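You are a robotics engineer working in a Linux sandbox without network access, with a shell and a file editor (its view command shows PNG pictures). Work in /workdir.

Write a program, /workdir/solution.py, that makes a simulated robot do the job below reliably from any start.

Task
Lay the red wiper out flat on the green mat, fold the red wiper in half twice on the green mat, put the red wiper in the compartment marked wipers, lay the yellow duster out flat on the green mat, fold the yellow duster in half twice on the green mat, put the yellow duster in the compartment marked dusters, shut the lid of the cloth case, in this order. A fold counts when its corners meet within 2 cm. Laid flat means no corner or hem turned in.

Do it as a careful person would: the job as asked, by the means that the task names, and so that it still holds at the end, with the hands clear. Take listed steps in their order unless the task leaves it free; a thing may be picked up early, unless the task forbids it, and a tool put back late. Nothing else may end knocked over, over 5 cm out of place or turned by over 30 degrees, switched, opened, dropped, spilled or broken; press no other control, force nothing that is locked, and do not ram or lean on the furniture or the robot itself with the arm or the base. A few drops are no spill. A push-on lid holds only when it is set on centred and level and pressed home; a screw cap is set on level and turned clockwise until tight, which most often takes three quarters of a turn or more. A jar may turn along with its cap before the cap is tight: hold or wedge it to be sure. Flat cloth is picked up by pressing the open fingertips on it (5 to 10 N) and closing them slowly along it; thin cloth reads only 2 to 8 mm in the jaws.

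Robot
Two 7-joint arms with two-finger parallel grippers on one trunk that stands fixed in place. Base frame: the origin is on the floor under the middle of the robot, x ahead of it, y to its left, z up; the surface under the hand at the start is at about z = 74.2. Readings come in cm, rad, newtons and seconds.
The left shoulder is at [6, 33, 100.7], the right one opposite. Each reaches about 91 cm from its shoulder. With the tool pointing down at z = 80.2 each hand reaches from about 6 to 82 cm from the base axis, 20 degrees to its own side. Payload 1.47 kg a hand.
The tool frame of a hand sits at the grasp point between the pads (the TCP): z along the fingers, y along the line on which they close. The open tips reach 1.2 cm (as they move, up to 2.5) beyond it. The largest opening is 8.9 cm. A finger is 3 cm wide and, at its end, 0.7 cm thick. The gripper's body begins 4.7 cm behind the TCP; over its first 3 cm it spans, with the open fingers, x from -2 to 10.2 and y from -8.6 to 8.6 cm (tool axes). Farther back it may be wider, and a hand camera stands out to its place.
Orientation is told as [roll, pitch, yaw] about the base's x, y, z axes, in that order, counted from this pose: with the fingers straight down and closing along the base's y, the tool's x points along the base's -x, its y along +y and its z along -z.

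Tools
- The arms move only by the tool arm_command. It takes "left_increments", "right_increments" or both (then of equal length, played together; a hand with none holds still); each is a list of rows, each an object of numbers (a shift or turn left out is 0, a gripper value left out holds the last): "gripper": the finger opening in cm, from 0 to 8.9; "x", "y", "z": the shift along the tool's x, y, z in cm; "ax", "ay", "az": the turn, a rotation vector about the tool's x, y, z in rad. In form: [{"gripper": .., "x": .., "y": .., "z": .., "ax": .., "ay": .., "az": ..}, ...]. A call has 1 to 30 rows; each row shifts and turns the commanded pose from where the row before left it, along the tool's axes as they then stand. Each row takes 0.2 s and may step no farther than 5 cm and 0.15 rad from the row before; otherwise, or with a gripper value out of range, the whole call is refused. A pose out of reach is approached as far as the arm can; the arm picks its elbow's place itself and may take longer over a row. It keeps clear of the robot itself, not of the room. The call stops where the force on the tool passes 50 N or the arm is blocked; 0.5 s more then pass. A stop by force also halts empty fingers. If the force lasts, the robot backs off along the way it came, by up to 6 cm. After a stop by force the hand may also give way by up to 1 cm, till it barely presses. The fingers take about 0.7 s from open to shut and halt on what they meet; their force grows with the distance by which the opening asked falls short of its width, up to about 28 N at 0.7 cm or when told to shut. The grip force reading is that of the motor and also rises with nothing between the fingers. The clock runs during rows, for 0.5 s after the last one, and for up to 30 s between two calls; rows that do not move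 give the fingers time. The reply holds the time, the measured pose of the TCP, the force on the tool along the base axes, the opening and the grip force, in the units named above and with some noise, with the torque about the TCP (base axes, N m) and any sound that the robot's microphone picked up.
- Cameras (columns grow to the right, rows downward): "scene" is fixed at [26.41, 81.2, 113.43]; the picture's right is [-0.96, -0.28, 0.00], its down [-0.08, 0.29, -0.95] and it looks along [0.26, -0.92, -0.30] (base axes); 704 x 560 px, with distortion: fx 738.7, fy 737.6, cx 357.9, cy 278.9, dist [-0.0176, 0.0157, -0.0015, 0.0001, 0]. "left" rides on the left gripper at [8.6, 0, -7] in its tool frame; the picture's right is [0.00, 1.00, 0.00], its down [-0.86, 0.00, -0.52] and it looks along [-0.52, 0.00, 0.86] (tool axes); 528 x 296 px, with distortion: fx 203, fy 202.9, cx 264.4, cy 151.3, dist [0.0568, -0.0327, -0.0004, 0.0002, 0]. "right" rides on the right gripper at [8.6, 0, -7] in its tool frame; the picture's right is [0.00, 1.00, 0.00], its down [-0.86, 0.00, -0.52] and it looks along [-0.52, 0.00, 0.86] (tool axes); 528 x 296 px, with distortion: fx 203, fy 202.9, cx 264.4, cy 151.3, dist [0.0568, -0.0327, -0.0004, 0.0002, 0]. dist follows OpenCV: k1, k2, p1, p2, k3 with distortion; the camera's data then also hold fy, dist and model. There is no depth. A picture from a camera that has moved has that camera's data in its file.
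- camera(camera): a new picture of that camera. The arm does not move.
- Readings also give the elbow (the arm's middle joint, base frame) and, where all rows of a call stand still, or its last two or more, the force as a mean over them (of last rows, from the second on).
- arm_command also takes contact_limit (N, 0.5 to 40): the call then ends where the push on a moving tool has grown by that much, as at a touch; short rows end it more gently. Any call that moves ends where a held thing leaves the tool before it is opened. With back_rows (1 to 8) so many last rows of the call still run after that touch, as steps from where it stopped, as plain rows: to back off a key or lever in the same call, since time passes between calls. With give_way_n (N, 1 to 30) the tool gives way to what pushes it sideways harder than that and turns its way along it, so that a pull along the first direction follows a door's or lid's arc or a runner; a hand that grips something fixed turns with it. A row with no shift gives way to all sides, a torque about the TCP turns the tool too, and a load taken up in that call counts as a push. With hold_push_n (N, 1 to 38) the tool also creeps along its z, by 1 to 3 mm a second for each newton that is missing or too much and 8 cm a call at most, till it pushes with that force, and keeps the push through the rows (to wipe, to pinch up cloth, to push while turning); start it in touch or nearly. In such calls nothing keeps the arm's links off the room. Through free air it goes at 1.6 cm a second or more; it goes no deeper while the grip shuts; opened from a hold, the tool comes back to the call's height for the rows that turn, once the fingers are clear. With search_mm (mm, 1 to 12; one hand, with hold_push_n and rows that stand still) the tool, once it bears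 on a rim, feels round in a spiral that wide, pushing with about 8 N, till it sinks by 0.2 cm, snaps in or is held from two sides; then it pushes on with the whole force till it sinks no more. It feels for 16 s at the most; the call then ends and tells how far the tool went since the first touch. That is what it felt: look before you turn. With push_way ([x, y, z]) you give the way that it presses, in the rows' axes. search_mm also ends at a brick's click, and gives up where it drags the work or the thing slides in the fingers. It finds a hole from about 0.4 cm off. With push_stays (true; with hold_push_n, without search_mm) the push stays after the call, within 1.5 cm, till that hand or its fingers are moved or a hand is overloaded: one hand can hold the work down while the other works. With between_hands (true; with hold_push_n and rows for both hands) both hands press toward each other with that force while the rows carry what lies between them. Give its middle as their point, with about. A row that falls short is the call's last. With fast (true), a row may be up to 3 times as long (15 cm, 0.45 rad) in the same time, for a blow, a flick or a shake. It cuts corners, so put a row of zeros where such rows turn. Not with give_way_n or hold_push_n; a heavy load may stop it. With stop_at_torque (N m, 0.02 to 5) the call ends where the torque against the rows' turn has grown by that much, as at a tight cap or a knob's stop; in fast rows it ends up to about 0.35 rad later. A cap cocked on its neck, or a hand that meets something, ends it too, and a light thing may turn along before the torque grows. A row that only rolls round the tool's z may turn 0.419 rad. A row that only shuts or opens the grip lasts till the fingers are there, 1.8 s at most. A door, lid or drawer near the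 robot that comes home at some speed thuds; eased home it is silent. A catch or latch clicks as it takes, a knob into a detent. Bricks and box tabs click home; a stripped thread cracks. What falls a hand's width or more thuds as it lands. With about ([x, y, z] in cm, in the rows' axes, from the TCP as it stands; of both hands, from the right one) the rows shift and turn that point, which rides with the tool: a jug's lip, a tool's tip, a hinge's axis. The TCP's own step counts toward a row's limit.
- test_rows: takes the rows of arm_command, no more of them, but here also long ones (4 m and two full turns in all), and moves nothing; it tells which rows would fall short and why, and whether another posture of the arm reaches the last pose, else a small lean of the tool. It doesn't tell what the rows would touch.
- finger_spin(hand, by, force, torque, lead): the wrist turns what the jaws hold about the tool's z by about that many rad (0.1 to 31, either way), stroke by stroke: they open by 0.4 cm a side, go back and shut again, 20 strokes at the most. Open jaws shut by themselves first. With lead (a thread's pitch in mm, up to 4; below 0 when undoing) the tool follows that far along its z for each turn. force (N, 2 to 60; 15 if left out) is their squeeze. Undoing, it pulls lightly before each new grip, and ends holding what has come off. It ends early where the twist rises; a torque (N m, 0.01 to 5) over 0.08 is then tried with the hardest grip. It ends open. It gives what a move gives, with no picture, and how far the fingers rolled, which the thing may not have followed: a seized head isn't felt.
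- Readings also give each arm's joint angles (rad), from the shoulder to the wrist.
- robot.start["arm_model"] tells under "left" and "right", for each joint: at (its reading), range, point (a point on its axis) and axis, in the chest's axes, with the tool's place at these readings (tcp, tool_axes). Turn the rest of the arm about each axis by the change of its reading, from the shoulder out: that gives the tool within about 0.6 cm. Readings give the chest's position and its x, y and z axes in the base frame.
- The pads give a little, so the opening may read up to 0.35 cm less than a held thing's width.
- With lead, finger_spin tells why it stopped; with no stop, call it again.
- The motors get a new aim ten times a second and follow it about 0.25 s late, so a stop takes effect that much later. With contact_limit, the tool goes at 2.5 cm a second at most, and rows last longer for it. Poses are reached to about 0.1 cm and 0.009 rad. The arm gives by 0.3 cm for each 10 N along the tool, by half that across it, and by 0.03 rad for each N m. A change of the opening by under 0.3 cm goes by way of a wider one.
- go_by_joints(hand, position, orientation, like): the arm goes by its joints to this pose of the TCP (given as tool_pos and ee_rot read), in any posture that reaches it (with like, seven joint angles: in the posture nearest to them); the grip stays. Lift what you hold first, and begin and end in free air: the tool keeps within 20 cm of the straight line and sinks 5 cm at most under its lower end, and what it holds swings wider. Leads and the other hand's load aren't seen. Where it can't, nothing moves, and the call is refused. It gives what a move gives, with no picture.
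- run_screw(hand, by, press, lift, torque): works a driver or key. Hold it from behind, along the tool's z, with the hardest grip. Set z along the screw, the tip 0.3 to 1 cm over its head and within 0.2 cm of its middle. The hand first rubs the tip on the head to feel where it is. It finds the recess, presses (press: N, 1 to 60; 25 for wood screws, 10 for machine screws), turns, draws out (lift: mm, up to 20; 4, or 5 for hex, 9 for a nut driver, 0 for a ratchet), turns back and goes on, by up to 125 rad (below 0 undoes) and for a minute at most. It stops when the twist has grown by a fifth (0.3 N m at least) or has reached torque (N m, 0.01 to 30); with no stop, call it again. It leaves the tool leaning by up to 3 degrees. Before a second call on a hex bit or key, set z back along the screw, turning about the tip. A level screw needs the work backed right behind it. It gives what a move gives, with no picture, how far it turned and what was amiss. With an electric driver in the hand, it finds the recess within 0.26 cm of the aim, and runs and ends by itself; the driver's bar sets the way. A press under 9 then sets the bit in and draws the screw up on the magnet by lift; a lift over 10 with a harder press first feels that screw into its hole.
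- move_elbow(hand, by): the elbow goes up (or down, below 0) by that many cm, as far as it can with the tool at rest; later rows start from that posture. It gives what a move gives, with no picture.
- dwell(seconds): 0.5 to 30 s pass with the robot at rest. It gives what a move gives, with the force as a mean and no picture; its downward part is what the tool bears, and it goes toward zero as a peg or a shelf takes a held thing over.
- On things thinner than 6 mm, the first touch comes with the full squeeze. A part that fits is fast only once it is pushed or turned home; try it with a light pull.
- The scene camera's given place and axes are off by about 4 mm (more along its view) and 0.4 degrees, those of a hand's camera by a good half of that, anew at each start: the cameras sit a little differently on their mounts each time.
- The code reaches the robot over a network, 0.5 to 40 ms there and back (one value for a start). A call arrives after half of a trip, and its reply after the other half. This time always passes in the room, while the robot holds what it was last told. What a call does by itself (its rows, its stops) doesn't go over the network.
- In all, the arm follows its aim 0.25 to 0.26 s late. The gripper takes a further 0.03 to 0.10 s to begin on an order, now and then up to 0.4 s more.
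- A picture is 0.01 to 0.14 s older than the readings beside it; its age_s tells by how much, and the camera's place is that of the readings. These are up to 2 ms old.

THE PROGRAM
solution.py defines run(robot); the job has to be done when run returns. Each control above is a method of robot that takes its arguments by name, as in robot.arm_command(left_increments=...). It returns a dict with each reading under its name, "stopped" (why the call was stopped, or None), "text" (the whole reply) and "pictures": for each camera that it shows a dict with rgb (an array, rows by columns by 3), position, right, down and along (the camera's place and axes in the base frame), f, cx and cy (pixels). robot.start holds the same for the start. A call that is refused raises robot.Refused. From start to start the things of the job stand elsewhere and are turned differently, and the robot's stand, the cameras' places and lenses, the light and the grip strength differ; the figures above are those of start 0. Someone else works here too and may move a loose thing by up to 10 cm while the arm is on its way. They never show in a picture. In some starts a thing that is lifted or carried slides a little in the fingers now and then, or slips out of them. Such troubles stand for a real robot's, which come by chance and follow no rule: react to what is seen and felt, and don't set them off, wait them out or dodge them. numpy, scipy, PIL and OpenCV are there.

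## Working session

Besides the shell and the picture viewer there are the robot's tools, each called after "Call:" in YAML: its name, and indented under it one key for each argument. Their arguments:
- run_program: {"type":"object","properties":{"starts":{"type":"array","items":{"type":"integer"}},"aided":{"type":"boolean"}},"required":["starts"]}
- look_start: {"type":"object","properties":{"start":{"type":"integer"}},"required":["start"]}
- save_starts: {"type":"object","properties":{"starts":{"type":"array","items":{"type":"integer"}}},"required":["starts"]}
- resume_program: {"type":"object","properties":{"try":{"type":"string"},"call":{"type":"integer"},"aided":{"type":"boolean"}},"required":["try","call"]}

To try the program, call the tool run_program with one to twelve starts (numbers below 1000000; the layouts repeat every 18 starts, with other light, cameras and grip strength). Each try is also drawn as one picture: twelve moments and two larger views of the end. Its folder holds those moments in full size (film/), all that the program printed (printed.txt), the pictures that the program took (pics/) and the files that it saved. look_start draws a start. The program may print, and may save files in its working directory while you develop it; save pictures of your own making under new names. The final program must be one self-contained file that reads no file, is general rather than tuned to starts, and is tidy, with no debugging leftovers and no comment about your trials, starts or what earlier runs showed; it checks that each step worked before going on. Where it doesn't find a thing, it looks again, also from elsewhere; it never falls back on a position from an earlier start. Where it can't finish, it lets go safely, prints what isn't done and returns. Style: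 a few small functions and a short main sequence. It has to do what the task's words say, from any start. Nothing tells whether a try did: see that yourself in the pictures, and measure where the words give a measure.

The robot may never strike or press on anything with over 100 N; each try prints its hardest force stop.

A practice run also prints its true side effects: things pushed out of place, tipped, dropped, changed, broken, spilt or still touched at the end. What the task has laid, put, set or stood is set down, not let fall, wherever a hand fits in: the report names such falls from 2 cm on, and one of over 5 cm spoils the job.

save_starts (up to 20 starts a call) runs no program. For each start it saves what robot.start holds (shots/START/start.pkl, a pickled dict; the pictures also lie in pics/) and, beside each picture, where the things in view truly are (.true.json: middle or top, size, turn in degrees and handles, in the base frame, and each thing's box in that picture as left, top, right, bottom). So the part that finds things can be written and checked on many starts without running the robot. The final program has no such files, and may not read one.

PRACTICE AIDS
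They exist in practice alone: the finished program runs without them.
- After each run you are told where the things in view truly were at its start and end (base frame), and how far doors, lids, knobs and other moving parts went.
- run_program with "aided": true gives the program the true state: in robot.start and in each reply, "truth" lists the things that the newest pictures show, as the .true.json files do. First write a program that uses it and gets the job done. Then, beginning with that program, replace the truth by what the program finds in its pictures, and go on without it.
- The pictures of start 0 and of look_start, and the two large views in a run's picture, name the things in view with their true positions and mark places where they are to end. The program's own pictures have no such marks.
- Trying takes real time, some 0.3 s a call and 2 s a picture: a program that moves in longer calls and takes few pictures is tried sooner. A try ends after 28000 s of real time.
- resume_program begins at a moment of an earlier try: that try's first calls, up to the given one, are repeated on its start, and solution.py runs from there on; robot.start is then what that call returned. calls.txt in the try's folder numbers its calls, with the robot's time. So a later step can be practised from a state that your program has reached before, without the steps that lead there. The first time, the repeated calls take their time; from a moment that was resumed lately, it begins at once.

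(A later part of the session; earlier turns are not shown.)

```bash
cd /workdir; wc -l src/*.py; cat src/a_core.py
```

```text
  332 src/a_core.py
  220 src/b_case.py
  559 src/c_cloth.py
   57 src/spy.py
 1168 total
"""Lays out, folds and stows the red wiper and the yellow duster, and shuts the cloth case.

The case is parked beside the mat while a cloth is worked on, fetched for loading, and put back at the end.
Each fold is made by pinching the cloth's midline at both ends, letting the halves hang and laying them down.
Lengths are in cm, angles in rad, forces in N.
"""
import time
from collections import namedtuple
from contextlib import suppress
from itertools import product

import cv2
import numpy as np
from scipy.ndimage import gaussian_filter, gaussian_filter1d, minimum_filter1d
from scipy.optimize import least_squares, minimize
from scipy.spatial.transform import Rotation

HANDS = ("left", "right")
SHOULDER = {"left": np.array([6.0, 33.0, 100.7]), "right": np.array([6.0, -33.0, 100.7])}
REST = {"left": np.array([48.0, 50.0]), "right": np.array([48.0, -52.0])}
LEAST_TURN = {"left": -0.2, "right": 0.3}   # where each wrist's full circle begins, from the arm's own direction
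TOOL_DOWN = np.diag([-1.0, 1.0, -1.0])
TABLE = 74.2          # height of the work surface
TIP = 2.5             # the shut fingertips reach this far beyond the TCP
LOW = TABLE + 14      # TCP height that clears cloth
CLEAR = TABLE + 34    # TCP height that clears the open lid
CELL = 0.2            # size of a cell of the table maps
ORIGIN = np.array([10.0, -95.0])
MAP_SHAPE = (500, 880)
LOOKOUTS = np.array([[64.0, -5], [64, -35], [55, 30], [45, -55], [40, -10], [50, 55]])

Corner = namedtuple("Corner", "point inward angle")
Grasp = namedtuple("Grasp", "pose side")   # side: the sign of the tool's y toward the finger that moves, 0 for both


class Trouble(Exception):
    """A step has failed and can be tried again."""


# ---------------------------------------------------------------- geometry

def unit(v):
    return np.asarray(v, float) / max(np.linalg.norm(v), 1e-9)


def cross(a, b):
    return a[..., 0] * b[..., 1] - a[..., 1] * b[..., 0]


def way(angle):
    return np.array([np.cos(angle), np.sin(angle)])


def leftward(v):
    return np.array([-v[1], v[0]])


def bearing(v):
    return float(np.arctan2(v[1], v[0]))


def wrapped(angle):
    return (angle + np.pi) % (2 * np.pi) - np.pi


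def level(points, z):
    """Points of the table's plan, put at a height."""
    return np.concatenate([points, np.full((*points.shape[:-1], 1), z)], -1)


def pose(xy, z, heading, lean=(0.0, 0.0)):
    """A hand's pose: the TCP, the way its camera faces, and the way (and angle) its fingers lean."""
    return np.array([xy[0], xy[1], z, heading, lean[0], lean[1]], float)


def shifted(p, xy=(0.0, 0.0), z=0.0):
    return p + pose(xy, z, 0)


def axes(p):
    return (Rotation.from_rotvec([p[5], -p[4], 0]) * Rotation.from_euler("z", p[3])).as_matrix() @ TOOL_DOWN


def pose_of(place, frame, rough_heading):
    """The pose with these tool axes, its heading counted so that it lies near a rough one."""
    lean = unit(frame[:2, 2]) * np.arccos(np.clip(-frame[2, 2], -1, 1))
    upright = Rotation.from_rotvec([-lean[1], lean[0], 0]).as_matrix() @ frame
    return pose(place, place[2], rough_heading + wrapped(bearing(-upright[:2, 0]) - rough_heading), lean)


def tips(opening):
    """How far the fingertips reach beyond the TCP."""
    return 5.5 * np.cos(np.arcsin(opening / 11 - 0.149)) - 3.0


def outward(hand, xy):
    return unit(np.asarray(xy)[:2] - SHOULDER[hand][:2])


def twist(hand, p):
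    """How far the wrist is turned from the middle of its range."""
    return p[3] - bearing(outward(hand, p)) - LEAST_TURN[hand] - np.pi


def aim(hand, xy, z, heading, lean=(0.0, 0.0)):
    """A pose with its heading counted so that it lies within the wrist's range."""
    p = pose(xy, z, heading, lean)
    p[3] += wrapped(twist(hand, p)) - twist(hand, p)
    return p


def stretch(hand, p):
    """Distance from the shoulder to the wrist; the arm spans 64.8 cm."""
    along, to_shoulder = axes(p)[:, 2], SHOULDER[hand] - p[:3]
    wrist = p[:3] - 24.7 * along + 7.6 * unit(to_shoulder - along * (to_shoulder @ along))
    return np.linalg.norm(wrist - SHOULDER[hand])


def within_reach(hand, p):
    """The pose, turned no farther than the wrist allows and leaning as little as the arm's length demands."""
    p = p.copy()
    p[3] += np.clip(twist(hand, p), -3.0, 3.0) - twist(hand, p)
    for _ in range(40):
        if stretch(hand, p) > (63.6 if p[2] < LOW else 62.5):
            p[4:] += 0.025 * outward(hand, p)
    return p


def cheapest(options):
    """The (cost, choice) with the least cost."""
    return min(options, key=lambda option: option[0], default=(np.inf, None))


# ---------------------------------------------------------------- seeing

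def to_cells(xy):
    return (np.asarray(xy) - ORIGIN) / CELL


def from_cells(cells):
    return np.asarray(cells) * CELL + ORIGIN


def opened(mask, size):
    return cv2.morphologyEx(mask.astype(np.uint8), cv2.MORPH_OPEN, np.ones((size, size)))


def grown(mask, size):
    return cv2.dilate(mask.astype(np.uint8), np.ones((size, size))) > 0


def remounted(camera, error):
    """A camera's data after a small turn about its own axes and a shift along them."""
    names = ("right", "down", "along")
    frame = np.array([camera[name] for name in names])
    turned = Rotation.from_rotvec(error[:3]).as_matrix().T @ frame
    return {**camera, **dict(zip(names, turned)), "position": camera["position"] + error[3:] @ frame}


def on_plane(camera, pixels, z):
    """The points of the level plane at height z that show at these pixels."""
    lens = np.array([[camera["f"], 0, camera["cx"]], [0, camera["fy"], camera["cy"]], [0, 0, 1]])
    rays = cv2.undistortPoints(np.float64(pixels)[:, None], lens, np.float64(camera["dist"]))[:, 0]
    rays = rays @ [camera["right"], camera["down"]] + camera["along"]
    return camera["position"][:2] + rays[:, :2] * (z - camera["position"][2]) / np.minimum(rays[:, 2:], -0.05)


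class View:
    """One picture of a hand's camera, sorted into colours, with the camera's geometry."""

    def __init__(self, picture):
        self.camera = dict(picture)
        self.rgb = rgb = cv2.GaussianBlur(np.asarray(picture["rgb"], np.float32), (3, 3), 0.6) + 4
        warm, cool = np.log(rgb[..., 0] / rgb[..., 1]), np.log(rgb[..., 2] / rgb[..., 1])
        pale = (np.hypot(warm, cool) < 0.22) & (rgb.min(-1) > 110)
        if pale.sum() > 2000:
            warm, cool = warm - np.median(warm[pale]), cool - np.median(cool[pale])
        self.colour = {"red": (warm > 0.27) & (cool > -0.45) & (warm > -1.2 * cool),
                       "yellow": (cool < -0.6) & (warm > -0.25) & (warm < 0.5),
                       "green": (warm < -0.25) & (cool > -0.5) & (cool < -0.03),
                       "blue": (cool - warm > 0.18) & (cool > 0) & (warm < 0) & (rgb[..., 0] < 105),
                       "pale": (np.hypot(warm, cool) < 0.15) & (rgb.min(-1) > 80)}
        _, parts = cv2.connectedComponents(opened((rgb.max(-1) < 95) & (np.hypot(warm, cool) < 0.17), 5))
        self.clear = ~grown(np.isin(parts, parts[-3][parts[-3] > 0]), 9)   # not hidden by the fingers

    def pixels(self, points):
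        """Where points show in the picture, and whether the lens takes them in at all."""
        c = self.camera
        d = np.asarray(points, np.float32) - np.float32(c["position"])
        depth = np.maximum(d @ np.float32(c["along"]), 0.01)
        x, y = d @ np.float32(c["right"]) / depth, d @ np.float32(c["down"]) / depth
        k1, k2, p1, p2, k3 = map(float, c["dist"])
        r2 = np.minimum(x * x + y * y, 2.4)
        bend = 1 + r2 * (k1 + r2 * (k2 + r2 * k3))
        u = c["f"] * (x * bend + 2 * p1 * x * y + p2 * (r2 + 2 * x * x)) + c["cx"]
        v = c["fy"] * (y * bend + p1 * (r2 + 2 * y * y) + 2 * p2 * x * y) + c["cy"]
        return np.stack([u, v], -1).astype(np.float32), r2 < 2.4

    def sample(self, image, points):
        """An image of this camera, read off at a grid of points in the room."""
        uv, seen = self.pixels(points)
        uv[~seen] = -9
        return cv2.remap(np.float32(image), uv, None, cv2.INTER_LINEAR)

    def from_above(self, image, z=TABLE):
        """An image of this camera, laid on the level plane at height z as a table map."""
        return self.sample(image, level(from_cells(np.moveaxis(np.indices(MAP_SHAPE), 0, -1)), z))


# ---------------------------------------------------------------- moving

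def row_between(a, b, grip=None):
    frame = axes(a)
    step = [*(frame.T @ (b[:3] - a[:3])), *Rotation.from_matrix(frame.T @ axes(b)).as_rotvec()]
    row = dict(zip(("x", "y", "z", "ax", "ay", "az"), map(float, step)))
    return row if grip is None else {**row, "gripper": float(grip)}


def resting(hand):
    return aim(hand, REST[hand], CLEAR + 2, np.pi)


def route(here, goal, height):
    """The poses by which a hand gets to a goal, keeping above a height on its way across."""
    floor = max(height, goal[2]) if np.linalg.norm(goal[:2] - here[:2]) > 3 else goal[2]
    return [shifted(here, z=max(floor - here[2], 0)), shifted(goal, z=floor - goal[2]), goal]


class Rig:
    """The two arms, moved through poses given in the base frame."""

    def __init__(self, robot):
        self.robot = robot
        self.state = robot.start
        self.mounts = {h: np.zeros(6) for h in HANDS}   # how each camera sits, against its given place

    def where(self, hand):
        place = np.array(self.state[hand + "_tool_pos"], float)
        frame = Rotation.from_euler("xyz", self.state[hand + "_ee_rot"]).as_matrix() @ TOOL_DOWN
        roll = self.state[hand + "_joint angles"][6] * (1 if hand == "left" else -1)
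        return pose_of(place, frame, bearing(outward(hand, place)) + np.pi + roll)

    def opening(self, hand):
        return self.state[hand + "_gripper_width"]

    def holds(self, hand):
        return 0.1 < self.opening(hand) < 1.6

    def command(self, rows, **options):
        """Runs rows; tells whether they ran to their end, which only an expected touch may prevent."""
        self.state = self.robot.arm_command(**{h + "_increments": r for h, r in rows.items()}, **options)
        if self.state["stopped"] and "contact_limit" not in options:
            raise Trouble(f"a move was stopped ({self.state['stopped']})")
        return not self.state["stopped"]

    def move(self, paths, speed=23.0, grip=None, **options):
        """Moves the hands together through their lists of poses; tells whether they got to the end."""
        knots = {h: np.vstack([self.where(h)] + [within_reach(h, p) for p in path]) for h, path in paths.items()}
        legs = np.abs(np.diff(np.stack(list(knots.values())), axis=1))
        beats = np.maximum(np.linalg.norm(legs[..., :3], axis=-1) / (0.2 * speed),
                           (legs[..., 3] + np.linalg.norm(legs[..., 4:], axis=-1)) / 0.145).max(0)
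        clock = np.concatenate([[0], np.cumsum(np.maximum(np.ceil(beats - 0.01), 1))])
        for first in range(0, int(clock[-1]), 30):
            ticks = np.arange(first, min(first + 30, clock[-1]) + 1)
            tracks = {h: np.stack([np.interp(ticks, clock, k) for k in knot.T], 1) for h, knot in knots.items()}
            if not self.command({h: [row_between(a, b, grip) for a, b in zip(t, t[1:])] for h, t in tracks.items()}, **options):
                return False
            for hand, track in tracks.items():
                miss = self.where(hand) - track[-1]
                if np.linalg.norm(miss[:3]) > 1.5 or abs(miss[3]) > 0.3:
                    raise Trouble(f"the {hand} arm fell short")
        return True

    def rise(self, hands, by, speed=23.0, **options):
        return self.move({h: [shifted(self.where(h), z=by)] for h in hands}, speed, **options)

    def grip(self, hands, opening):
        self.command({h: [{"gripper": opening}] for h in hands})

    def travel(self, goals, height=LOW, grip=None):
        """Moves hands to their goals, keeping above a height. A hand that has no goal and holds nothing goes to rest."""
        idle = {h: resting(h) for h in HANDS if not self.holds(h)}
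        self.move({h: route(self.where(h), goal, height) for h, goal in {**idle, **goals}.items()}, grip=grip)

    def look(self, hand):
        time.sleep(0.3)
        return View(remounted(self.robot.camera(camera=hand)["pictures"][hand], self.mounts[hand]))

    def look_down(self, xy, distance, height=LOW, heading=np.pi):
        """Brings a hand's camera over a spot of the table and takes a picture."""
        eye = "left" if xy[1] > 16 else "right"
        self.travel({eye: aim(eye, xy + 5.7 * way(heading), TABLE + distance - 9.5, heading, -0.35 * way(heading))}, height)
        if self.opening(eye) < 8:
            self.grip([eye], 8.9)
        return self.look(eye)

    def straighten(self, hand):
        """Brings a resting arm whose shoulder has wound itself up back to the plain elbow-up posture."""
        joints = self.state[hand + "_joint angles"]
        if abs(joints[0]) > 0.8:
            with suppress(self.robot.Refused):
                self.state = self.robot.go_by_joints(hand=hand, position=self.state[hand + "_tool_pos"],
                                                     orientation=self.state[hand + "_ee_rot"], like=[0, 0.3, 0, 1.5, 0, 1.3, joints[6]])

    def retreat(self):
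        """Sets down whatever the hands hold, lets go and takes both hands to rest."""
        holders = [h for h in HANDS if self.holds(h)]
        with suppress(Trouble):
            if holders:
                self.rise(holders, min(0, TABLE + 4.2 - min(self.where(h)[2] for h in holders)), contact_limit=14)
        with suppress(Trouble):
            self.command({h: [{"gripper": float(np.clip(self.opening(h), 2.5, 8.9))}] for h in HANDS})
        for sidestep, hand in product((0, 8), sorted(HANDS, key=lambda h: -self.where(h)[2])):
            with suppress(Trouble):
                here = self.where(hand)
                if np.linalg.norm(here - resting(hand)) > 2:
                    self.move({hand: route(shifted(here, sidestep * unit([55, 0] - here[:2])), resting(hand), CLEAR)})
                self.straighten(hand)


def persist(rig, step, *arguments, tries=4):
    """Does a step, and begins it again when it fails."""
    for left in reversed(range(tries)):
        try:
            return step(rig, *arguments)
        except Trouble as trouble:
            if not left:
                raise
            print(f"{step.__name__}: {trouble}; trying again")
            rig.retreat()
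```

```bash
cd /workdir; cat src/c_cloth.py
```

```text
# ---------------------------------------------------------------- cloth: seeing

SIDE = 29.5   # a cloth's side
FLAT = 1.0    # the greatest flaw of a cloth that counts as flat
X, Y = np.eye(2)


def silhouette(view, colour):
    """The pixels of the largest patch of a colour, and its border to a fraction of a pixel."""
    _, parts, stats, _ = cv2.connectedComponentsWithStats(opened(view.colour[colour], 3))
    patch = parts == 1 + np.argmax(np.r_[stats[1:, cv2.CC_STAT_AREA], 0])
    if patch.sum() < 300:
        return patch, np.zeros((1, 2))
    tint = view.rgb[..., 0] - view.rgb[..., 1 if colour == "red" else 2]
    tint = np.where(grown(~patch, 3), tint / max(np.median(tint[patch]), 1) * grown(patch, 5), 1)
    fine = np.uint8(cv2.resize(np.float32(tint), None, fx=4, fy=4) > 0.3)
    return patch, (max(cv2.findContours(fine, cv2.RETR_EXTERNAL, cv2.CHAIN_APPROX_NONE)[0], key=len)[:, 0] - 1.5) / 4


class Outline:
    """The outline of a cloth, seen from above."""

    STEP = 0.25

    def __init__(self, view, colour, z):
        patch, border = silhouette(view, colour)
        edge = gaussian_filter1d(on_plane(view.camera, border, z), 2.0, axis=0, mode="wrap")
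        moments = cv2.moments(np.float32(edge))
        self.area = moments["m00"]
        self.middle = np.array([moments["m10"], moments["m01"]]) / max(self.area, 1)
        self.found = 100 < self.area < 1400 and np.abs(self.middle - [55, 0]).max() < 80
        self.whole = not (grown(patch, 5) & ~np.pad(view.clear[1:-1, 1:-1], 1)).any()
        if self.found:
            run = np.concatenate([[0], np.cumsum(np.linalg.norm(np.diff(edge, axis=0), axis=1))])
            self.edge = np.stack([np.interp(np.arange(0, run[-1], self.STEP), run, e) for e in edge.T], 1)
            self.cover = cv2.fillPoly(np.zeros(MAP_SHAPE, np.uint8), [np.int32(to_cells(self.edge)[:, ::-1] + 0.5)], 1) > 0

    def bends(self, arm):
        """For each point of the outline, the inner angle between the points an arm's length away, and the way that halves it."""
        before, after = (np.roll(self.edge, sign * int(arm / self.STEP), 0) - self.edge for sign in (1, -1))
        sense = np.sign(cross(self.edge, np.roll(self.edge, -1, 0)).sum())
        angle = np.arctan2(sense * cross(after, before), (after * before).sum(1)) % (2 * np.pi)
        return angle, way(np.arctan2(after[:, 1], after[:, 0]) + sense * angle / 2).T

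    def corners(self, widest=2.65):
        """The places where the outline juts out."""
        angle, inward = self.bends(4.0)
        sharpest = (angle == minimum_filter1d(angle, 17, mode="wrap")) & (angle < widest)
        return [Corner(self.edge[i], inward[i], angle[i]) for i in np.flatnonzero(sharpest)]

    def inward(self, a, b):
        """The direction into the cloth, square to the line from a to b."""
        return leftward(unit(b - a)) * np.sign(cross(b - a, self.middle - a))

    def straying(self, a, b):
        """How far the cloth stands out beyond the line from a to b, plus how far its edge falls short of it."""
        out = (a - self.edge) @ self.inward(a, b)
        slot = np.int32(((self.edge - a) @ unit(b - a)) // 2)
        short = [-out[slot == s].max() for s in range(int(np.linalg.norm(b - a) // 2)) if (slot == s).any()]
        return out.max() + np.mean(np.maximum(short, 0))

    def frame(self):
        """Where the corners would be if the middle parts of the four sides ran on straight."""
        box, lines = np.array(cv2.boxPoints(cv2.minAreaRect(np.float32(self.edge))), float), []
        for a, b in zip(box, np.roll(box, -1, 0)):
            share, off = (self.edge - a) @ (b - a) / ((b - a) @ (b - a)), np.abs(cross(unit(b - a), self.edge - a))
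            near = self.edge[(abs(share - 0.5) < 0.3) & (off < 4)]
            fit = cv2.fitLine(np.float32(near if len(near) > 5 else [a, b]), cv2.DIST_HUBER, 0, 0.01, 0.01).ravel()
            lines.append((fit[2:], fit[:2]))
        return np.array([p + u * cross(q - p, v) / cross(u, v) for (p, u), (q, v) in zip(lines, np.roll(lines, 1, 0))], float)

    def ends(self, direction):
        """The frame's corners: the two that lie toward a direction, then the other two; the left one first."""
        frame = self.frame()
        frame = frame[np.argsort(-frame @ direction)]
        return np.array([pair[np.argsort(-cross(direction, pair))] for pair in (frame[:2], frame[2:])])

    def threads(self, direction, inset=2.0):
        """The lines over the cloth that run a little inside its left and its right side, each from its front end to its rear."""
        lines = []
        for (front, rear), side in zip(self.ends(direction).swapaxes(0, 1), (1, -1)):
            along = unit(front - rear)
            start = rear - side * inset * leftward(along)
            reach = ((self.edge - start) @ along)[np.abs(cross(along, self.edge - start)) < 0.25]
            lines.append(start + np.outer([reach.max(), reach.min()] if len(reach) else [0, 0], along))
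        return np.array(lines)

    def lengths(self, direction, inset=2.0):
        return np.linalg.norm(np.diff(self.threads(direction, inset), axis=1)[:, 0], axis=1)

    def flaw(self):
        """By how much the cloth is too short in the worst place, or a hem is turned in."""
        frame = self.frame()
        hems = frame + np.linspace(0.1, 0.9, 15)[:, None, None] * (np.roll(frame, -1, 0) - frame)
        dent = np.linalg.norm(hems[..., None, :] - self.edge, axis=-1).min(-1).max()
        return max(dent, np.abs(SIDE - np.array([self.lengths(d, inset) for d in (X, Y) for inset in (2.5, 10)])).max())

    def blunt_corners(self):
        """Those of the frame's corners at which the cloth has no sharp tip."""
        angle = self.bends(1.75)[0]
        return [p for p in self.frame() if angle[np.linalg.norm(self.edge - p, axis=1) < 3].min(initial=np.pi) > 2.13]

    def overhang(self, mat):
        return np.abs(self.edge - mat).max() - MAT_HALF

    def lies_flat(self, mat):
        return self.flaw() < FLAT and not self.blunt_corners() and self.overhang(mat) < 1

    def covers(self, points):
        return self.cover[tuple(np.moveaxis(np.int32(np.clip(to_cells(points) + 0.5, 0, np.array(MAP_SHAPE) - 1)), -1, 0))]

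    def seat(self, tip, inward, opening):
        """The spot nearest to a tip where both open fingertips, closing inward, stand on the cloth."""
        turn = np.array([inward, leftward(inward)])
        spots = tip + np.stack(np.meshgrid(np.arange(0, 8, 0.2), np.arange(-5, 5, 0.2)), -1).reshape(-1, 2) @ turn
        sole = np.array([[opening / 2 + out, side] for out in (0.3, 0.9) for side in np.linspace(-1.5, 1.5, 7)])
        shares = [self.covers(spots[:, None] + sign * sole @ turn).mean(1) for sign in (1, -1)]
        return spots[np.argmin(np.linalg.norm(spots - tip, axis=1) + 50 * np.maximum(0.8 - np.minimum(*shares), 0))]


def find_cloth(rig, colour, spot, distance, height=LOW, z=TABLE + 0.3):
    """A cloth's whole outline; it is sought at a spot first, then all over the table."""
    for place, away in [(spot, distance)] + [(p, 54) for p in LOOKOUTS]:
        cloth = Outline(rig.look_down(place, away, height), colour, z)
        if cloth.found and not cloth.whole:
            cloth = Outline(rig.look_down(cloth.middle + [3, 0], min(away + 12, 56), CLEAR), colour, z)
        if cloth.found:
            return cloth
        height = CLEAR
    raise Trouble(f"the {colour} cloth is not to be seen")


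def find_hems(view, colour, spot, inward):
    """How far inward of a spot a strip's edge lies, and how much of its lower layer shows: the upper hem draws a dark line on it."""
    depth, t = np.arange(-3, 7, 0.05), np.arange(-2, 2, 0.1)
    points = level(spot + depth[:, None, None] * inward + t[:, None] * leftward(inward), TABLE + 0.3)
    edge = np.median(depth[(view.sample(view.colour[colour], points) > 0.5).argmax(0)])
    if abs(edge) > 2.5:
        raise Trouble("the strip's edge is not where it was seen")
    dip = gaussian_filter(np.log(view.sample(view.rgb[..., 0], points) + 1), (3, 3), order=(2, 0)) * 9
    dip[(depth < edge + 0.7) | (depth > edge + 3.6)] = 0
    lined = dip.max(0) > 0.02
    return edge, np.percentile(depth[dip.argmax(0)][lined], 35) + 0.15 - edge if lined.mean() > 0.5 else 0.0


# ---------------------------------------------------------------- cloth: handling

PINCH_Z = TABLE + TIP + 0.3
PINCH = 4.4   # the opening from which cloth is pinched
PRESS = 8.5   # the force with which the fingertips take hold of flat cloth


def clearance(left, right):
    """The gap between the two arms with their hands and cameras, seen from above."""
    share = np.linspace(0, 1, 25)[:, None]
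    parts = []
    for hand, p in zip(HANDS, (left, right)):
        arm = SHOULDER[hand][:2] + share * (p[:2] - SHOULDER[hand][:2])
        body = p[:2] + np.array([[-9, 0], [-5, 0], [0, 5], [0, -5]]) @ [way(p[3]), leftward(way(p[3]))]
        parts.append((np.vstack([arm, body]), np.r_[np.full(len(arm), 6.0), np.full(len(body), 3.5)]))
    (a, ra), (b, rb) = parts
    return (np.linalg.norm(a[:, None] - b, axis=-1) - ra[:, None] - rb).min()


def grasps_at(hand, xy, inward):
    """The grasps in which a hand can pinch at a spot with its jaws along a direction, the easier one first."""
    grasps = [Grasp(aim(hand, xy, PINCH_Z, bearing(inward) + side * np.pi / 2), side) for side in (1, -1)]
    return sorted((g for g in grasps if abs(twist(hand, g.pose)) < 2.7 and 22 < stretch(hand, g.pose) < 65.5),
                  key=lambda g: abs(twist(hand, g.pose)))


def best_pair(lefts, rights):
    """The cost of the most comfortable pair of grasps for the two hands, and that pair."""
    pairs = [(max(0, 6 - gap) ** 2 / 8 + 0.15 * (abs(twist("left", a.pose)) + abs(twist("right", b.pose))), {"left": a, "right": b})
             for a in lefts for b in rights for gap in [clearance(a.pose, b.pose)] if gap > 1.5 and a.pose[1] > b.pose[1] - 12]
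    return cheapest(pairs)


def hover(rig, poses, opening, above=3.5, height=LOW):
    rig.travel({h: shifted(p, z=above) for h, p in poses.items()}, height, grip=opening)


def descend(rig, poses):
    """Brings hovering hands straight over their poses, then down to them or till they touch."""
    rig.move({h: [shifted(p, z=min(1.5, rig.where(h)[2] - p[2]))] for h, p in poses.items()}, 10)
    rig.move({h: [p] for h, p in poses.items()}, contact_limit=8)


def stroke(rig, grasps, first, last, force):
    """Opens or shuts the fingers slowly while they press on the cloth."""
    widths = np.linspace(first, last, int(abs(last - first) / 0.4) + 1)
    rig.command({h: [{}] * 4 + [{"gripper": float(b), "y": float(g.side * (b - a) / 2), "z": float(tips(a) - tips(b))}
                                for a, b in zip(widths, widths[1:])] for h, g in grasps.items()}, hold_push_n=force)


def slide(rig, poses, shift, force):
    """Presses the fingertips on the cloth and draws its top layer along."""
    descend(rig, poses)
    steps = int(np.linalg.norm(shift) / 0.5) + 1
    rig.command({h: [{}] * 4 + [row_between(p, shifted(p, shift / steps))] * steps + [{}] for h, p in poses.items()}, hold_push_n=force)


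def check_hold(rig, hands):
    if not all(map(rig.holds, hands)):
        raise Trouble("a hand has no cloth")


def pinch(rig, grasps, opening=PINCH):
    """Pinches up the cloth under hovering hands."""
    descend(rig, {h: g.pose for h, g in grasps.items()})
    stroke(rig, grasps, opening, 0, PRESS)
    rig.grip(grasps, 0)
    rig.rise(grasps, 2.5, 5)
    check_hold(rig, grasps)


def pick(rig, grasps, opening=PINCH):
    hover(rig, {h: g.pose for h, g in grasps.items()}, opening, 6)
    pinch(rig, grasps, opening)


class Pair:
    """Both hands, moved as one with the cloth between them. Its angle is square to the line through the hands."""

    def __init__(self, rig):
        self.rig = rig
        self.poses = {h: rig.where(h) for h in HANDS}
        gap = (self.poses["left"] - self.poses["right"])[:2]
        self.centre, self.span = self.poses["right"][:2] + gap / 2, np.linalg.norm(gap)
        self.angle = wrapped(bearing(gap) - np.pi / 2)

    def paths(self, stages, angle, span=None):
        """The hands' poses for stages (centre, height of the fingertips), at an angle or at a list of angles."""
        paths = {h: [] for h in HANDS}
        for (centre, height), angle in zip(stages, np.broadcast_to(angle, len(stages))):
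            turn = np.array([way(angle - self.angle), leftward(way(angle - self.angle))])
            for hand, p in self.poses.items():
                xy = centre + (p[:2] - self.centre) @ turn * (span or self.span) / self.span
                paths[hand].append(pose(xy, TABLE + TIP + height, p[3] + angle - self.angle, p[4:] @ turn))
        return paths

    def carry(self, stages, angle, speed, span=None, **options):
        self.rig.move(self.paths(stages, angle, span), speed, grip=0, **options)
        check_hold(self.rig, HANDS)

    def bring(self, goal, angle, heights, speed):
        """Lifts the cloth to the first height, and turns it on its way to a goal, which it reaches at the second."""
        shares = np.array([0, 0.33, 0.67, 1])
        self.carry([(self.centre + (goal - self.centre) * s, np.interp(s, [0, 0.5], heights)) for s in shares],
                   self.angle + (angle - self.angle) * shares, speed)

    def lay(self, goal, angle, sense, track, speed=9.0):
        """Lays the hanging halves down, trailing, along a track of (distance past the goal, height), and lets the fold tip over."""
        ahead = sense * way(angle)
        self.carry([(goal + past * ahead, height) for past, height in track], angle, speed)
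        self.rig.grip(HANDS, 1.8)
        past, height = track[-1]
        self.rig.move(self.paths([(goal + (past + 2.2) * ahead, height + up) for up in (2.2, 10)], angle), 8)


# ---------------------------------------------------------------- laying out

def work_spot(mat, slack):
    """The place nearest to both arms among those within a slack of the mat's middle."""
    return np.clip([50.0, -2.0], mat - slack, mat + slack)


def fetch(rig, mat, cloth, z):
    """Lifts the cloth by its middle from where it lies, at a height, and sets it down on the mat."""
    hand = "left" if cloth.middle[1] > 0 else "right"
    grasp = Grasp(aim(hand, cloth.seat(cloth.middle, Y, PINCH), z, np.pi), 0)
    hover(rig, {hand: grasp.pose}, PINCH, 7, CLEAR)
    rig.move({hand: [grasp.pose]}, contact_limit=6)
    stroke(rig, {hand: grasp}, PINCH, 0, PRESS)
    rig.grip([hand], 0)
    goal = pose(work_spot(mat + [0, 10], 5), TABLE + 4.5, grasp.pose[3])
    rig.move({hand: [shifted(grasp.pose, z=32), shifted(goal, z=30), shifted(goal, 8 * Y)]}, 15)
    rig.grip([hand], PINCH)


def open_up(rig, mat, colour, cloth, last_hold):
    """Draws the heap out over the mat by a tip, and takes a second hold at the widest point of its side."""
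    corners = sorted(cloth.corners(), key=lambda c: 6 * abs(c.angle - np.pi / 2) - np.linalg.norm(c.point - last_hold))
    grasps = [g for c in corners for g in grasps_at("left", cloth.seat(c.point + 4.6 * c.inward, c.inward, 4.8), c.inward)
              if g.pose[0] + max(9, -12 * np.cos(g.pose[3])) < mat[0] + 33]
    if not grasps:
        fetch(rig, mat, cloth, PINCH_Z)
        raise Trouble("the cloth was out of the left hand's reach")
    first, direction = grasps[0], way(0.7)
    end = np.minimum(mat + [17, 15], [65, 14])
    last_hold[:] = first.pose[:2]
    pick(rig, {"left": first}, 4.8)
    last_hold[:] = end
    heading = bearing(direction) + np.pi / 2
    track = [pose(end - 38 * s * direction, TABLE + TIP + 1.5 + 38.5 * s, heading) for s in (1, 0.75, 0.5, 0.25, 0)]
    rig.move({"left": [shifted(rig.where("left"), z=22)] + track}, 20, grip=0)
    check_hold(rig, ["left"])
    kite = Outline(rig.look_down(end - 20 * direction + [4, -10], 46), colour, TABLE + 0.3)
    options = []
    for corner in kite.corners(widest=2.8) if kite.found else []:
        apart, inward = np.linalg.norm(corner.point - end), kite.inward(corner.point, end)
        cost, pair = best_pair([Grasp(rig.where("left"), first.side)], grasps_at("right", kite.seat(corner.point, inward, PINCH), inward))
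        if apart > 19 and pair:
            cost += abs(apart - 25) / 4 + 2 * abs(corner.angle - np.pi / 2) - abs(cross(direction, corner.point - end)) / 3
            options.append((cost, pair))
    if not options:
        raise Trouble("the cloth offers no second hold")
    pair = cheapest(options)[1]
    pick(rig, {"right": pair["right"]})
    return pair


def trailing_side(cloth, ahead, holds):
    """Grasps at the ends of the stretch of outline that looks most like a whole side and was laid down first."""
    corners, options = cloth.corners(), []
    rear = min([c.point @ ahead for c in corners], default=0)
    for a, b in product(corners, corners):
        apart, behind = np.linalg.norm(a.point - b.point), a.point @ ahead - rear
        if 18 < apart < 1.2 * SIDE and behind <= min(b.point @ ahead - rear, 6):
            inward = cloth.inward(a.point, b.point)
            spots = [cloth.seat(c.point, inward, PINCH) for c in (a, b)]
            cost, pair = cheapest([best_pair(grasps_at("left", p, inward), grasps_at("right", q, inward)) for p, q in (spots, spots[::-1])])
            cost += (abs(apart - SIDE) + behind) / 4 + cloth.straying(a.point, b.point) / 2
            cost += 1.5 * abs(a.angle - np.pi / 2) + abs(b.angle - np.pi / 2) + any(np.linalg.norm(b.point - p) < 8 for p in holds)
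            options.append((cost, pair))
    return cheapest(options)[1]


def lay_out(rig, mat, grasps, sense):
    """Lifts the cloth by both hands, pulls it taut and lays it down, drawing it along x; tells where the hands let go."""
    pair = Pair(rig)
    end = np.array([np.clip(mat[0] + sense * 18.5, 33, 70), work_spot(mat, 4.5)[1]])
    start = end - 31 * sense * X
    pair.bring(start, 0.0, (14, 34), 20)
    pair.carry([(start, 34)], 0.0, 2.5, max(pair.span, SIDE + 3), contact_limit=2.5)
    track = [(start + past * sense * X, height) for past, height in ((2, 27), (12, 18), (22, 9), (31, 0.7))]
    pair.carry(track, 0.0, 20, Pair(rig).span - 0.6)
    holds = [rig.where(h)[:2] for h in HANDS]
    stroke(rig, grasps, 0.2, 6.0, 4.0)
    rig.rise(HANDS, 8)
    return holds


def unroll(rig, cloth, sense, distance):
    """Slides the cloth back by its trailing corners, which unrolls what is turned under at its other end."""
    corners = cloth.ends(-sense * X)[0][::-sense]
    across = unit(corners[0] - corners[1])
    back = sense * leftward(across)
    poses = {h: aim(h, corner - 2.6 * back - side * 2.5 * across, PINCH_Z, bearing(-side * across))
             for h, corner, side in zip(HANDS, corners, (1, -1))}
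    hover(rig, poses, 2.0, 5)
    slide(rig, poses, distance * back, PRESS)
    rig.rise(HANDS, 6, 10)


def iron(rig, cloth, corner):
    """Pins the cloth near a corner with one finger and strokes the tip out with the other."""
    inward = unit(cloth.middle - corner)
    hands = HANDS if corner[1] > cloth.middle[1] else HANDS[::-1]
    for hand, grasp in [(h, g) for h in hands for g in grasps_at(h, corner + 4.2 * inward, inward)][:1]:
        hover(rig, {hand: grasp.pose}, 0.8, 5)
        descend(rig, {hand: grasp.pose})
        stroke(rig, {hand: grasp}, 0.8, 5.4, 5.0)
        rig.rise([hand], 6, 10)


def smooth_out(rig, mat, colour, spot, sense):
    """Unrolls the leading hem of a cloth that has just been laid down, and irons its corners; gives its outline."""
    cloth, flaw = find_cloth(rig, colour, spot, 44), np.inf
    while cloth.area > 700 and FLAT <= cloth.flaw() < flaw - 0.7:
        flaw, rear = cloth.flaw(), sense * (sense * cloth.edge[:, 0]).min()
        room = MAT_HALF + sense * (rear - mat[0]) if sense > 0 else min(mat[0] + MAT_HALF, 74) - rear
        if room < 2:
            break
        unroll(rig, cloth, sense, min(room, 2 * flaw + 1.5, 10))
        cloth = find_cloth(rig, colour, cloth.middle - 3 * sense * X, 44)
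    if cloth.flaw() < 2 * FLAT and cloth.blunt_corners():
        for corner in cloth.blunt_corners():
            iron(rig, cloth, corner)
        cloth = find_cloth(rig, colour, cloth.middle, 44)
    return cloth


def lay_flat(rig, mat, colour, spot):
    """Works the cloth till it is seen to lie flat on the mat, and gives its outline."""
    cloth = find_cloth(rig, colour, spot, 52, CLEAR)
    ahead, holds, last_hold = way(STRIP), [], cloth.middle.copy()
    for attempt in range(16):
        if cloth.lies_flat(mat):
            return cloth
        try:
            spread = cloth.area > (700 if attempt % 6 == 5 else 380) and cloth.overhang(mat) < 12
            grasps, sense = trailing_side(cloth, ahead, holds) if spread else None, 1
            if grasps:
                pick(rig, grasps)
                left, right = (g.pose[:2] for g in grasps.values())
                sense = -1 if cross(left - right, cloth.middle - right) < 0 else 1
            else:
                grasps = open_up(rig, mat, colour, cloth, last_hold)
            holds, ahead = lay_out(rig, mat, grasps, sense), sense * X
            cloth = smooth_out(rig, mat, colour, np.mean(holds, 0) - 12 * ahead, sense)
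        except Trouble as trouble:
            print(f"laying out the {colour} cloth: {trouble}; going on")
            rig.retreat()
            cloth = find_cloth(rig, colour, work_spot(mat, 3.5), 52, CLEAR)
    raise Trouble(f"the {colour} cloth does not come to lie flat")


# ---------------------------------------------------------------- folding and stowing

STRIP = np.radians(60)   # the way the first fold faces, at which both arms have room for the second
FOLD_TRACK = [(-11, 14), (-8.5, 12.2), (-2.5, 7.2), (3.5, 2.7), (5.2, 1.6)]
STOW_TRACK = [(-6.5, 16), (-8.0, 14.8), (-8.0, 13.6), (-5.5, 12.3), (-0.5, 7.6), (3.7, 3.3), (5.0, 2.1)]


def fold_down(rig, goal, angle, sense):
    pair = Pair(rig)
    pair.bring(goal - sense * 11 * way(angle), angle, (16.5, 16.5), 10)
    pair.lay(goal, angle, sense, FOLD_TRACK)


def fold_first(rig, mat, colour, cloth):
    """Folds the flat cloth into a strip, and gives the strip's outline."""
    middles = cloth.threads(X).mean(1)
    heading = bearing(middles[0] - middles[1])
    pick(rig, {h: Grasp(aim(h, middle, PINCH_Z, heading), 0) for h, middle in zip(HANDS, middles)})
    spot = work_spot(mat, np.array([3.0, 5.0]))
    fold_down(rig, spot, STRIP, 1)
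    strip = find_cloth(rig, colour, spot, 38)
    if np.abs(strip.lengths(way(STRIP)) - SIDE / 2).max() > 0.8 or np.abs(strip.lengths(leftward(way(STRIP))) - SIDE).max() > 1.2:
        raise Trouble("the corners of the first fold do not meet")
    return strip


def bare_hem(rig, colour, spot, inward):
    """Slides the strip's upper layer back till a fingertip fits on the lower hem; gives that hem's middle and the width bared."""
    hold = aim("right", spot + 3.5 * inward, PINCH_Z, bearing(inward))
    hover(rig, {"right": hold}, PINCH)
    for _ in range(5):
        edge, bared = find_hems(rig.look("right"), colour, spot, inward)
        if 1.4 < bared < 2.5:
            return spot + edge * inward, bared
        press = pose(spot + (edge + bared + 2.0) * inward, PINCH_Z + 0.1, hold[3])
        slide(rig, {"right": press}, (1.9 - bared + 0.5 * np.sign(1.9 - bared)) * inward, 5.0)
        rig.move({"right": [shifted(rig.where("right"), z=1.5), shifted(hold, z=3.5)]}, 8)
    raise Trouble("the strip's lower hem cannot be bared")


def fold_second(rig, mat, colour, strip, sense):
    """Folds the strip into a packet whose new fold faces along x, in the given sense; gives the packet's outline.

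    On the mat a pinch takes the top layer alone. So the open edge is pinched up by its bared lower hem,
    the upper layer is slid home over the ridge that this leaves, and the ridge is then taken with both layers.
    """
    hem, fold = strip.threads(leftward(way(STRIP))).mean(1)
    inward = unit(fold - hem)
    hem, bared = bare_hem(rig, colour, hem - 2.0 * inward, inward)

    def on_hem(depth, z):
        return aim("right", hem + depth * inward, PINCH_Z + z, bearing(inward))

    poses = {"left": aim("left", fold + 1.4 * inward, PINCH_Z + 0.1, bearing(-inward)), "right": on_hem(bared - 1.9, 0.1)}
    hover(rig, poses, PINCH)
    descend(rig, poses)
    stroke(rig, {h: Grasp(p, 0) for h, p in poses.items()}, PINCH, 0, PRESS)
    check_hold(rig, HANDS)
    rig.move({"right": [on_hem(bared - 1.9, 0.3)]}, 5)
    rig.grip(["right"], 4.0)
    rig.move({"right": [on_hem(bared - 1.9, 0.9), on_hem(bared - 0.1, 0.9)]}, 5)
    slide(rig, {"right": on_hem(bared - 0.1, 0.2)}, -(bared + 0.2) * inward, 5.0)
    rig.move({"right": [on_hem(-0.2, 0.9), on_hem(1.2, 0.9), on_hem(1.2, 0.6)]}, 5)
    rig.grip(HANDS, 0)
    rig.move({h: [shifted(rig.where(h), z=TABLE + 5.2 - rig.where(h)[2])] for h in HANDS}, 5, grip=0)
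    check_hold(rig, HANDS)
    spot = np.clip([47.5, 10.0], mat - 11.5, mat + 11.5)
    fold_down(rig, spot, 0.0, sense)
    return find_packet(rig, colour, spot, LOW, TABLE + 0.6)


def find_packet(rig, colour, spot, height, z):
    """The twice folded cloth's outline, if its layers cover one another."""
    packet = find_cloth(rig, colour, spot, 26 if height == LOW else 34, height, z)
    if np.abs(np.array([packet.lengths(X), packet.lengths(Y)]) - SIDE / 2).max() > 1.8:
        raise Trouble("the packet's corners do not meet")
    return packet


def stow(rig, mat, case, colour, packet, sense):
    """Fetches the case, with the cloth's compartment next to the packet, and lays the packet in."""
    goal = np.array([max(mat[0] - 13.5, 45), packet.edge[:, 1].min() - 22.5, np.pi * (sense > 0)])
    persist(rig, move_case, mat, case, goal)
    packet = find_packet(rig, colour, packet.middle, CLEAR, TABLE + 0.6)
    left, right = packet.threads(sense * X)[::sense, 0]
    across = unit(left - right)
    ahead = -sense * leftward(across)
    grasps = {h: Grasp(aim(h, (left + right) / 2 - 0.85 * ahead + side * 6.4 * across, PINCH_Z + 0.5, bearing(-side * across),
                           -0.1 * ahead - side * 0.07 * across), sense * side) for h, side in zip(HANDS, (1, -1))}
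    hover(rig, {h: g.pose for h, g in grasps.items()}, 3.8, 4, CLEAR)
    pinch(rig, grasps, 3.8)
    pair, angle = Pair(rig), wrapped(2 * case[2]) / 2
    spot = on_case(case, [0, -sense * CASE_HALF[1] / 2, 0])[:2]
    pair.carry([(pair.centre - back * ahead, height) for back, height in ((2, 8), (6, 14), (8, 20))], pair.angle, 10)
    pair.carry([(spot - sense * 5 * way(angle), 20)], angle, 8)
    pair.lay(spot, angle, sense, STOW_TRACK, 7)
    if np.abs(find_packet(rig, colour, spot, CLEAR, TABLE + 1.0).edge - spot).max() > CASE_HALF[0] + 0.5:
        raise Trouble("the packet does not lie within its compartment")


# ---------------------------------------------------------------- the job

def park_case(rig, mat, case):
    persist(rig, move_case, mat, case, np.array([*(mat - [2, 47]), -np.pi / 2]))


def free_cloth(rig, mat, case, colour):
    """Takes the cloth off the case if it lies in or on it; gives its place."""
    for _ in range(4):
        cloth = find_cloth(rig, colour, work_spot(mat, 8), 52, CLEAR)
        if (np.abs((cloth.edge - case[:2]) @ np.column_stack([way(case[2]), leftward(way(case[2]))])) > CASE_HALF - 1).any(1).all():
            return cloth.middle
        fetch(rig, mat, cloth, PINCH_Z + 0.5)
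    raise Trouble(f"the {colour} cloth does not come off the case")


def put_away(rig, mat, case, colour, sense):
    """Lays a cloth out, folds it twice and stows it; begins anew if a step goes wrong."""
    spot = mat + [0.0, 38.0]
    for _ in range(6):
        park_case(rig, mat, case)
        cloth = lay_flat(rig, mat, colour, spot)
        try:
            strip = fold_first(rig, mat, colour, cloth)
            packet = fold_second(rig, mat, colour, strip, sense)
            return stow(rig, mat, case, colour, packet, sense)
        except Trouble as trouble:
            print(f"the {colour} cloth: {trouble}; laying it out anew")
            rig.retreat()
            spot = persist(rig, free_cloth, mat, case, colour)
    raise Trouble(f"the {colour} cloth keeps losing its shape")


def run(robot):
    rig = Rig(robot)
    undone = ["fold and stow the red wiper", "fold and stow the yellow duster", "put the case back and shut its lid"]
    try:
        rig.retreat()
        mat, home = persist(rig, survey)
        case = home.copy()
        park_case(rig, mat, case)
        persist(rig, calibrate, mat)
        for colour, sense in (("red", 1), ("yellow", -1)):
            put_away(rig, mat, case, colour, sense)
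            undone.pop(0)
        persist(rig, move_case, mat, case, home - [*(1.5 * outward("right", home)), 0])
        persist(rig, shut_lid, mat, case)
        print("Done: both cloths are folded and in the shut case.")
    except (Trouble, robot.Refused) as trouble:
        print(f"Giving up, as {trouble}. Not done: {'; '.join(undone)}.")
    rig.retreat()
```

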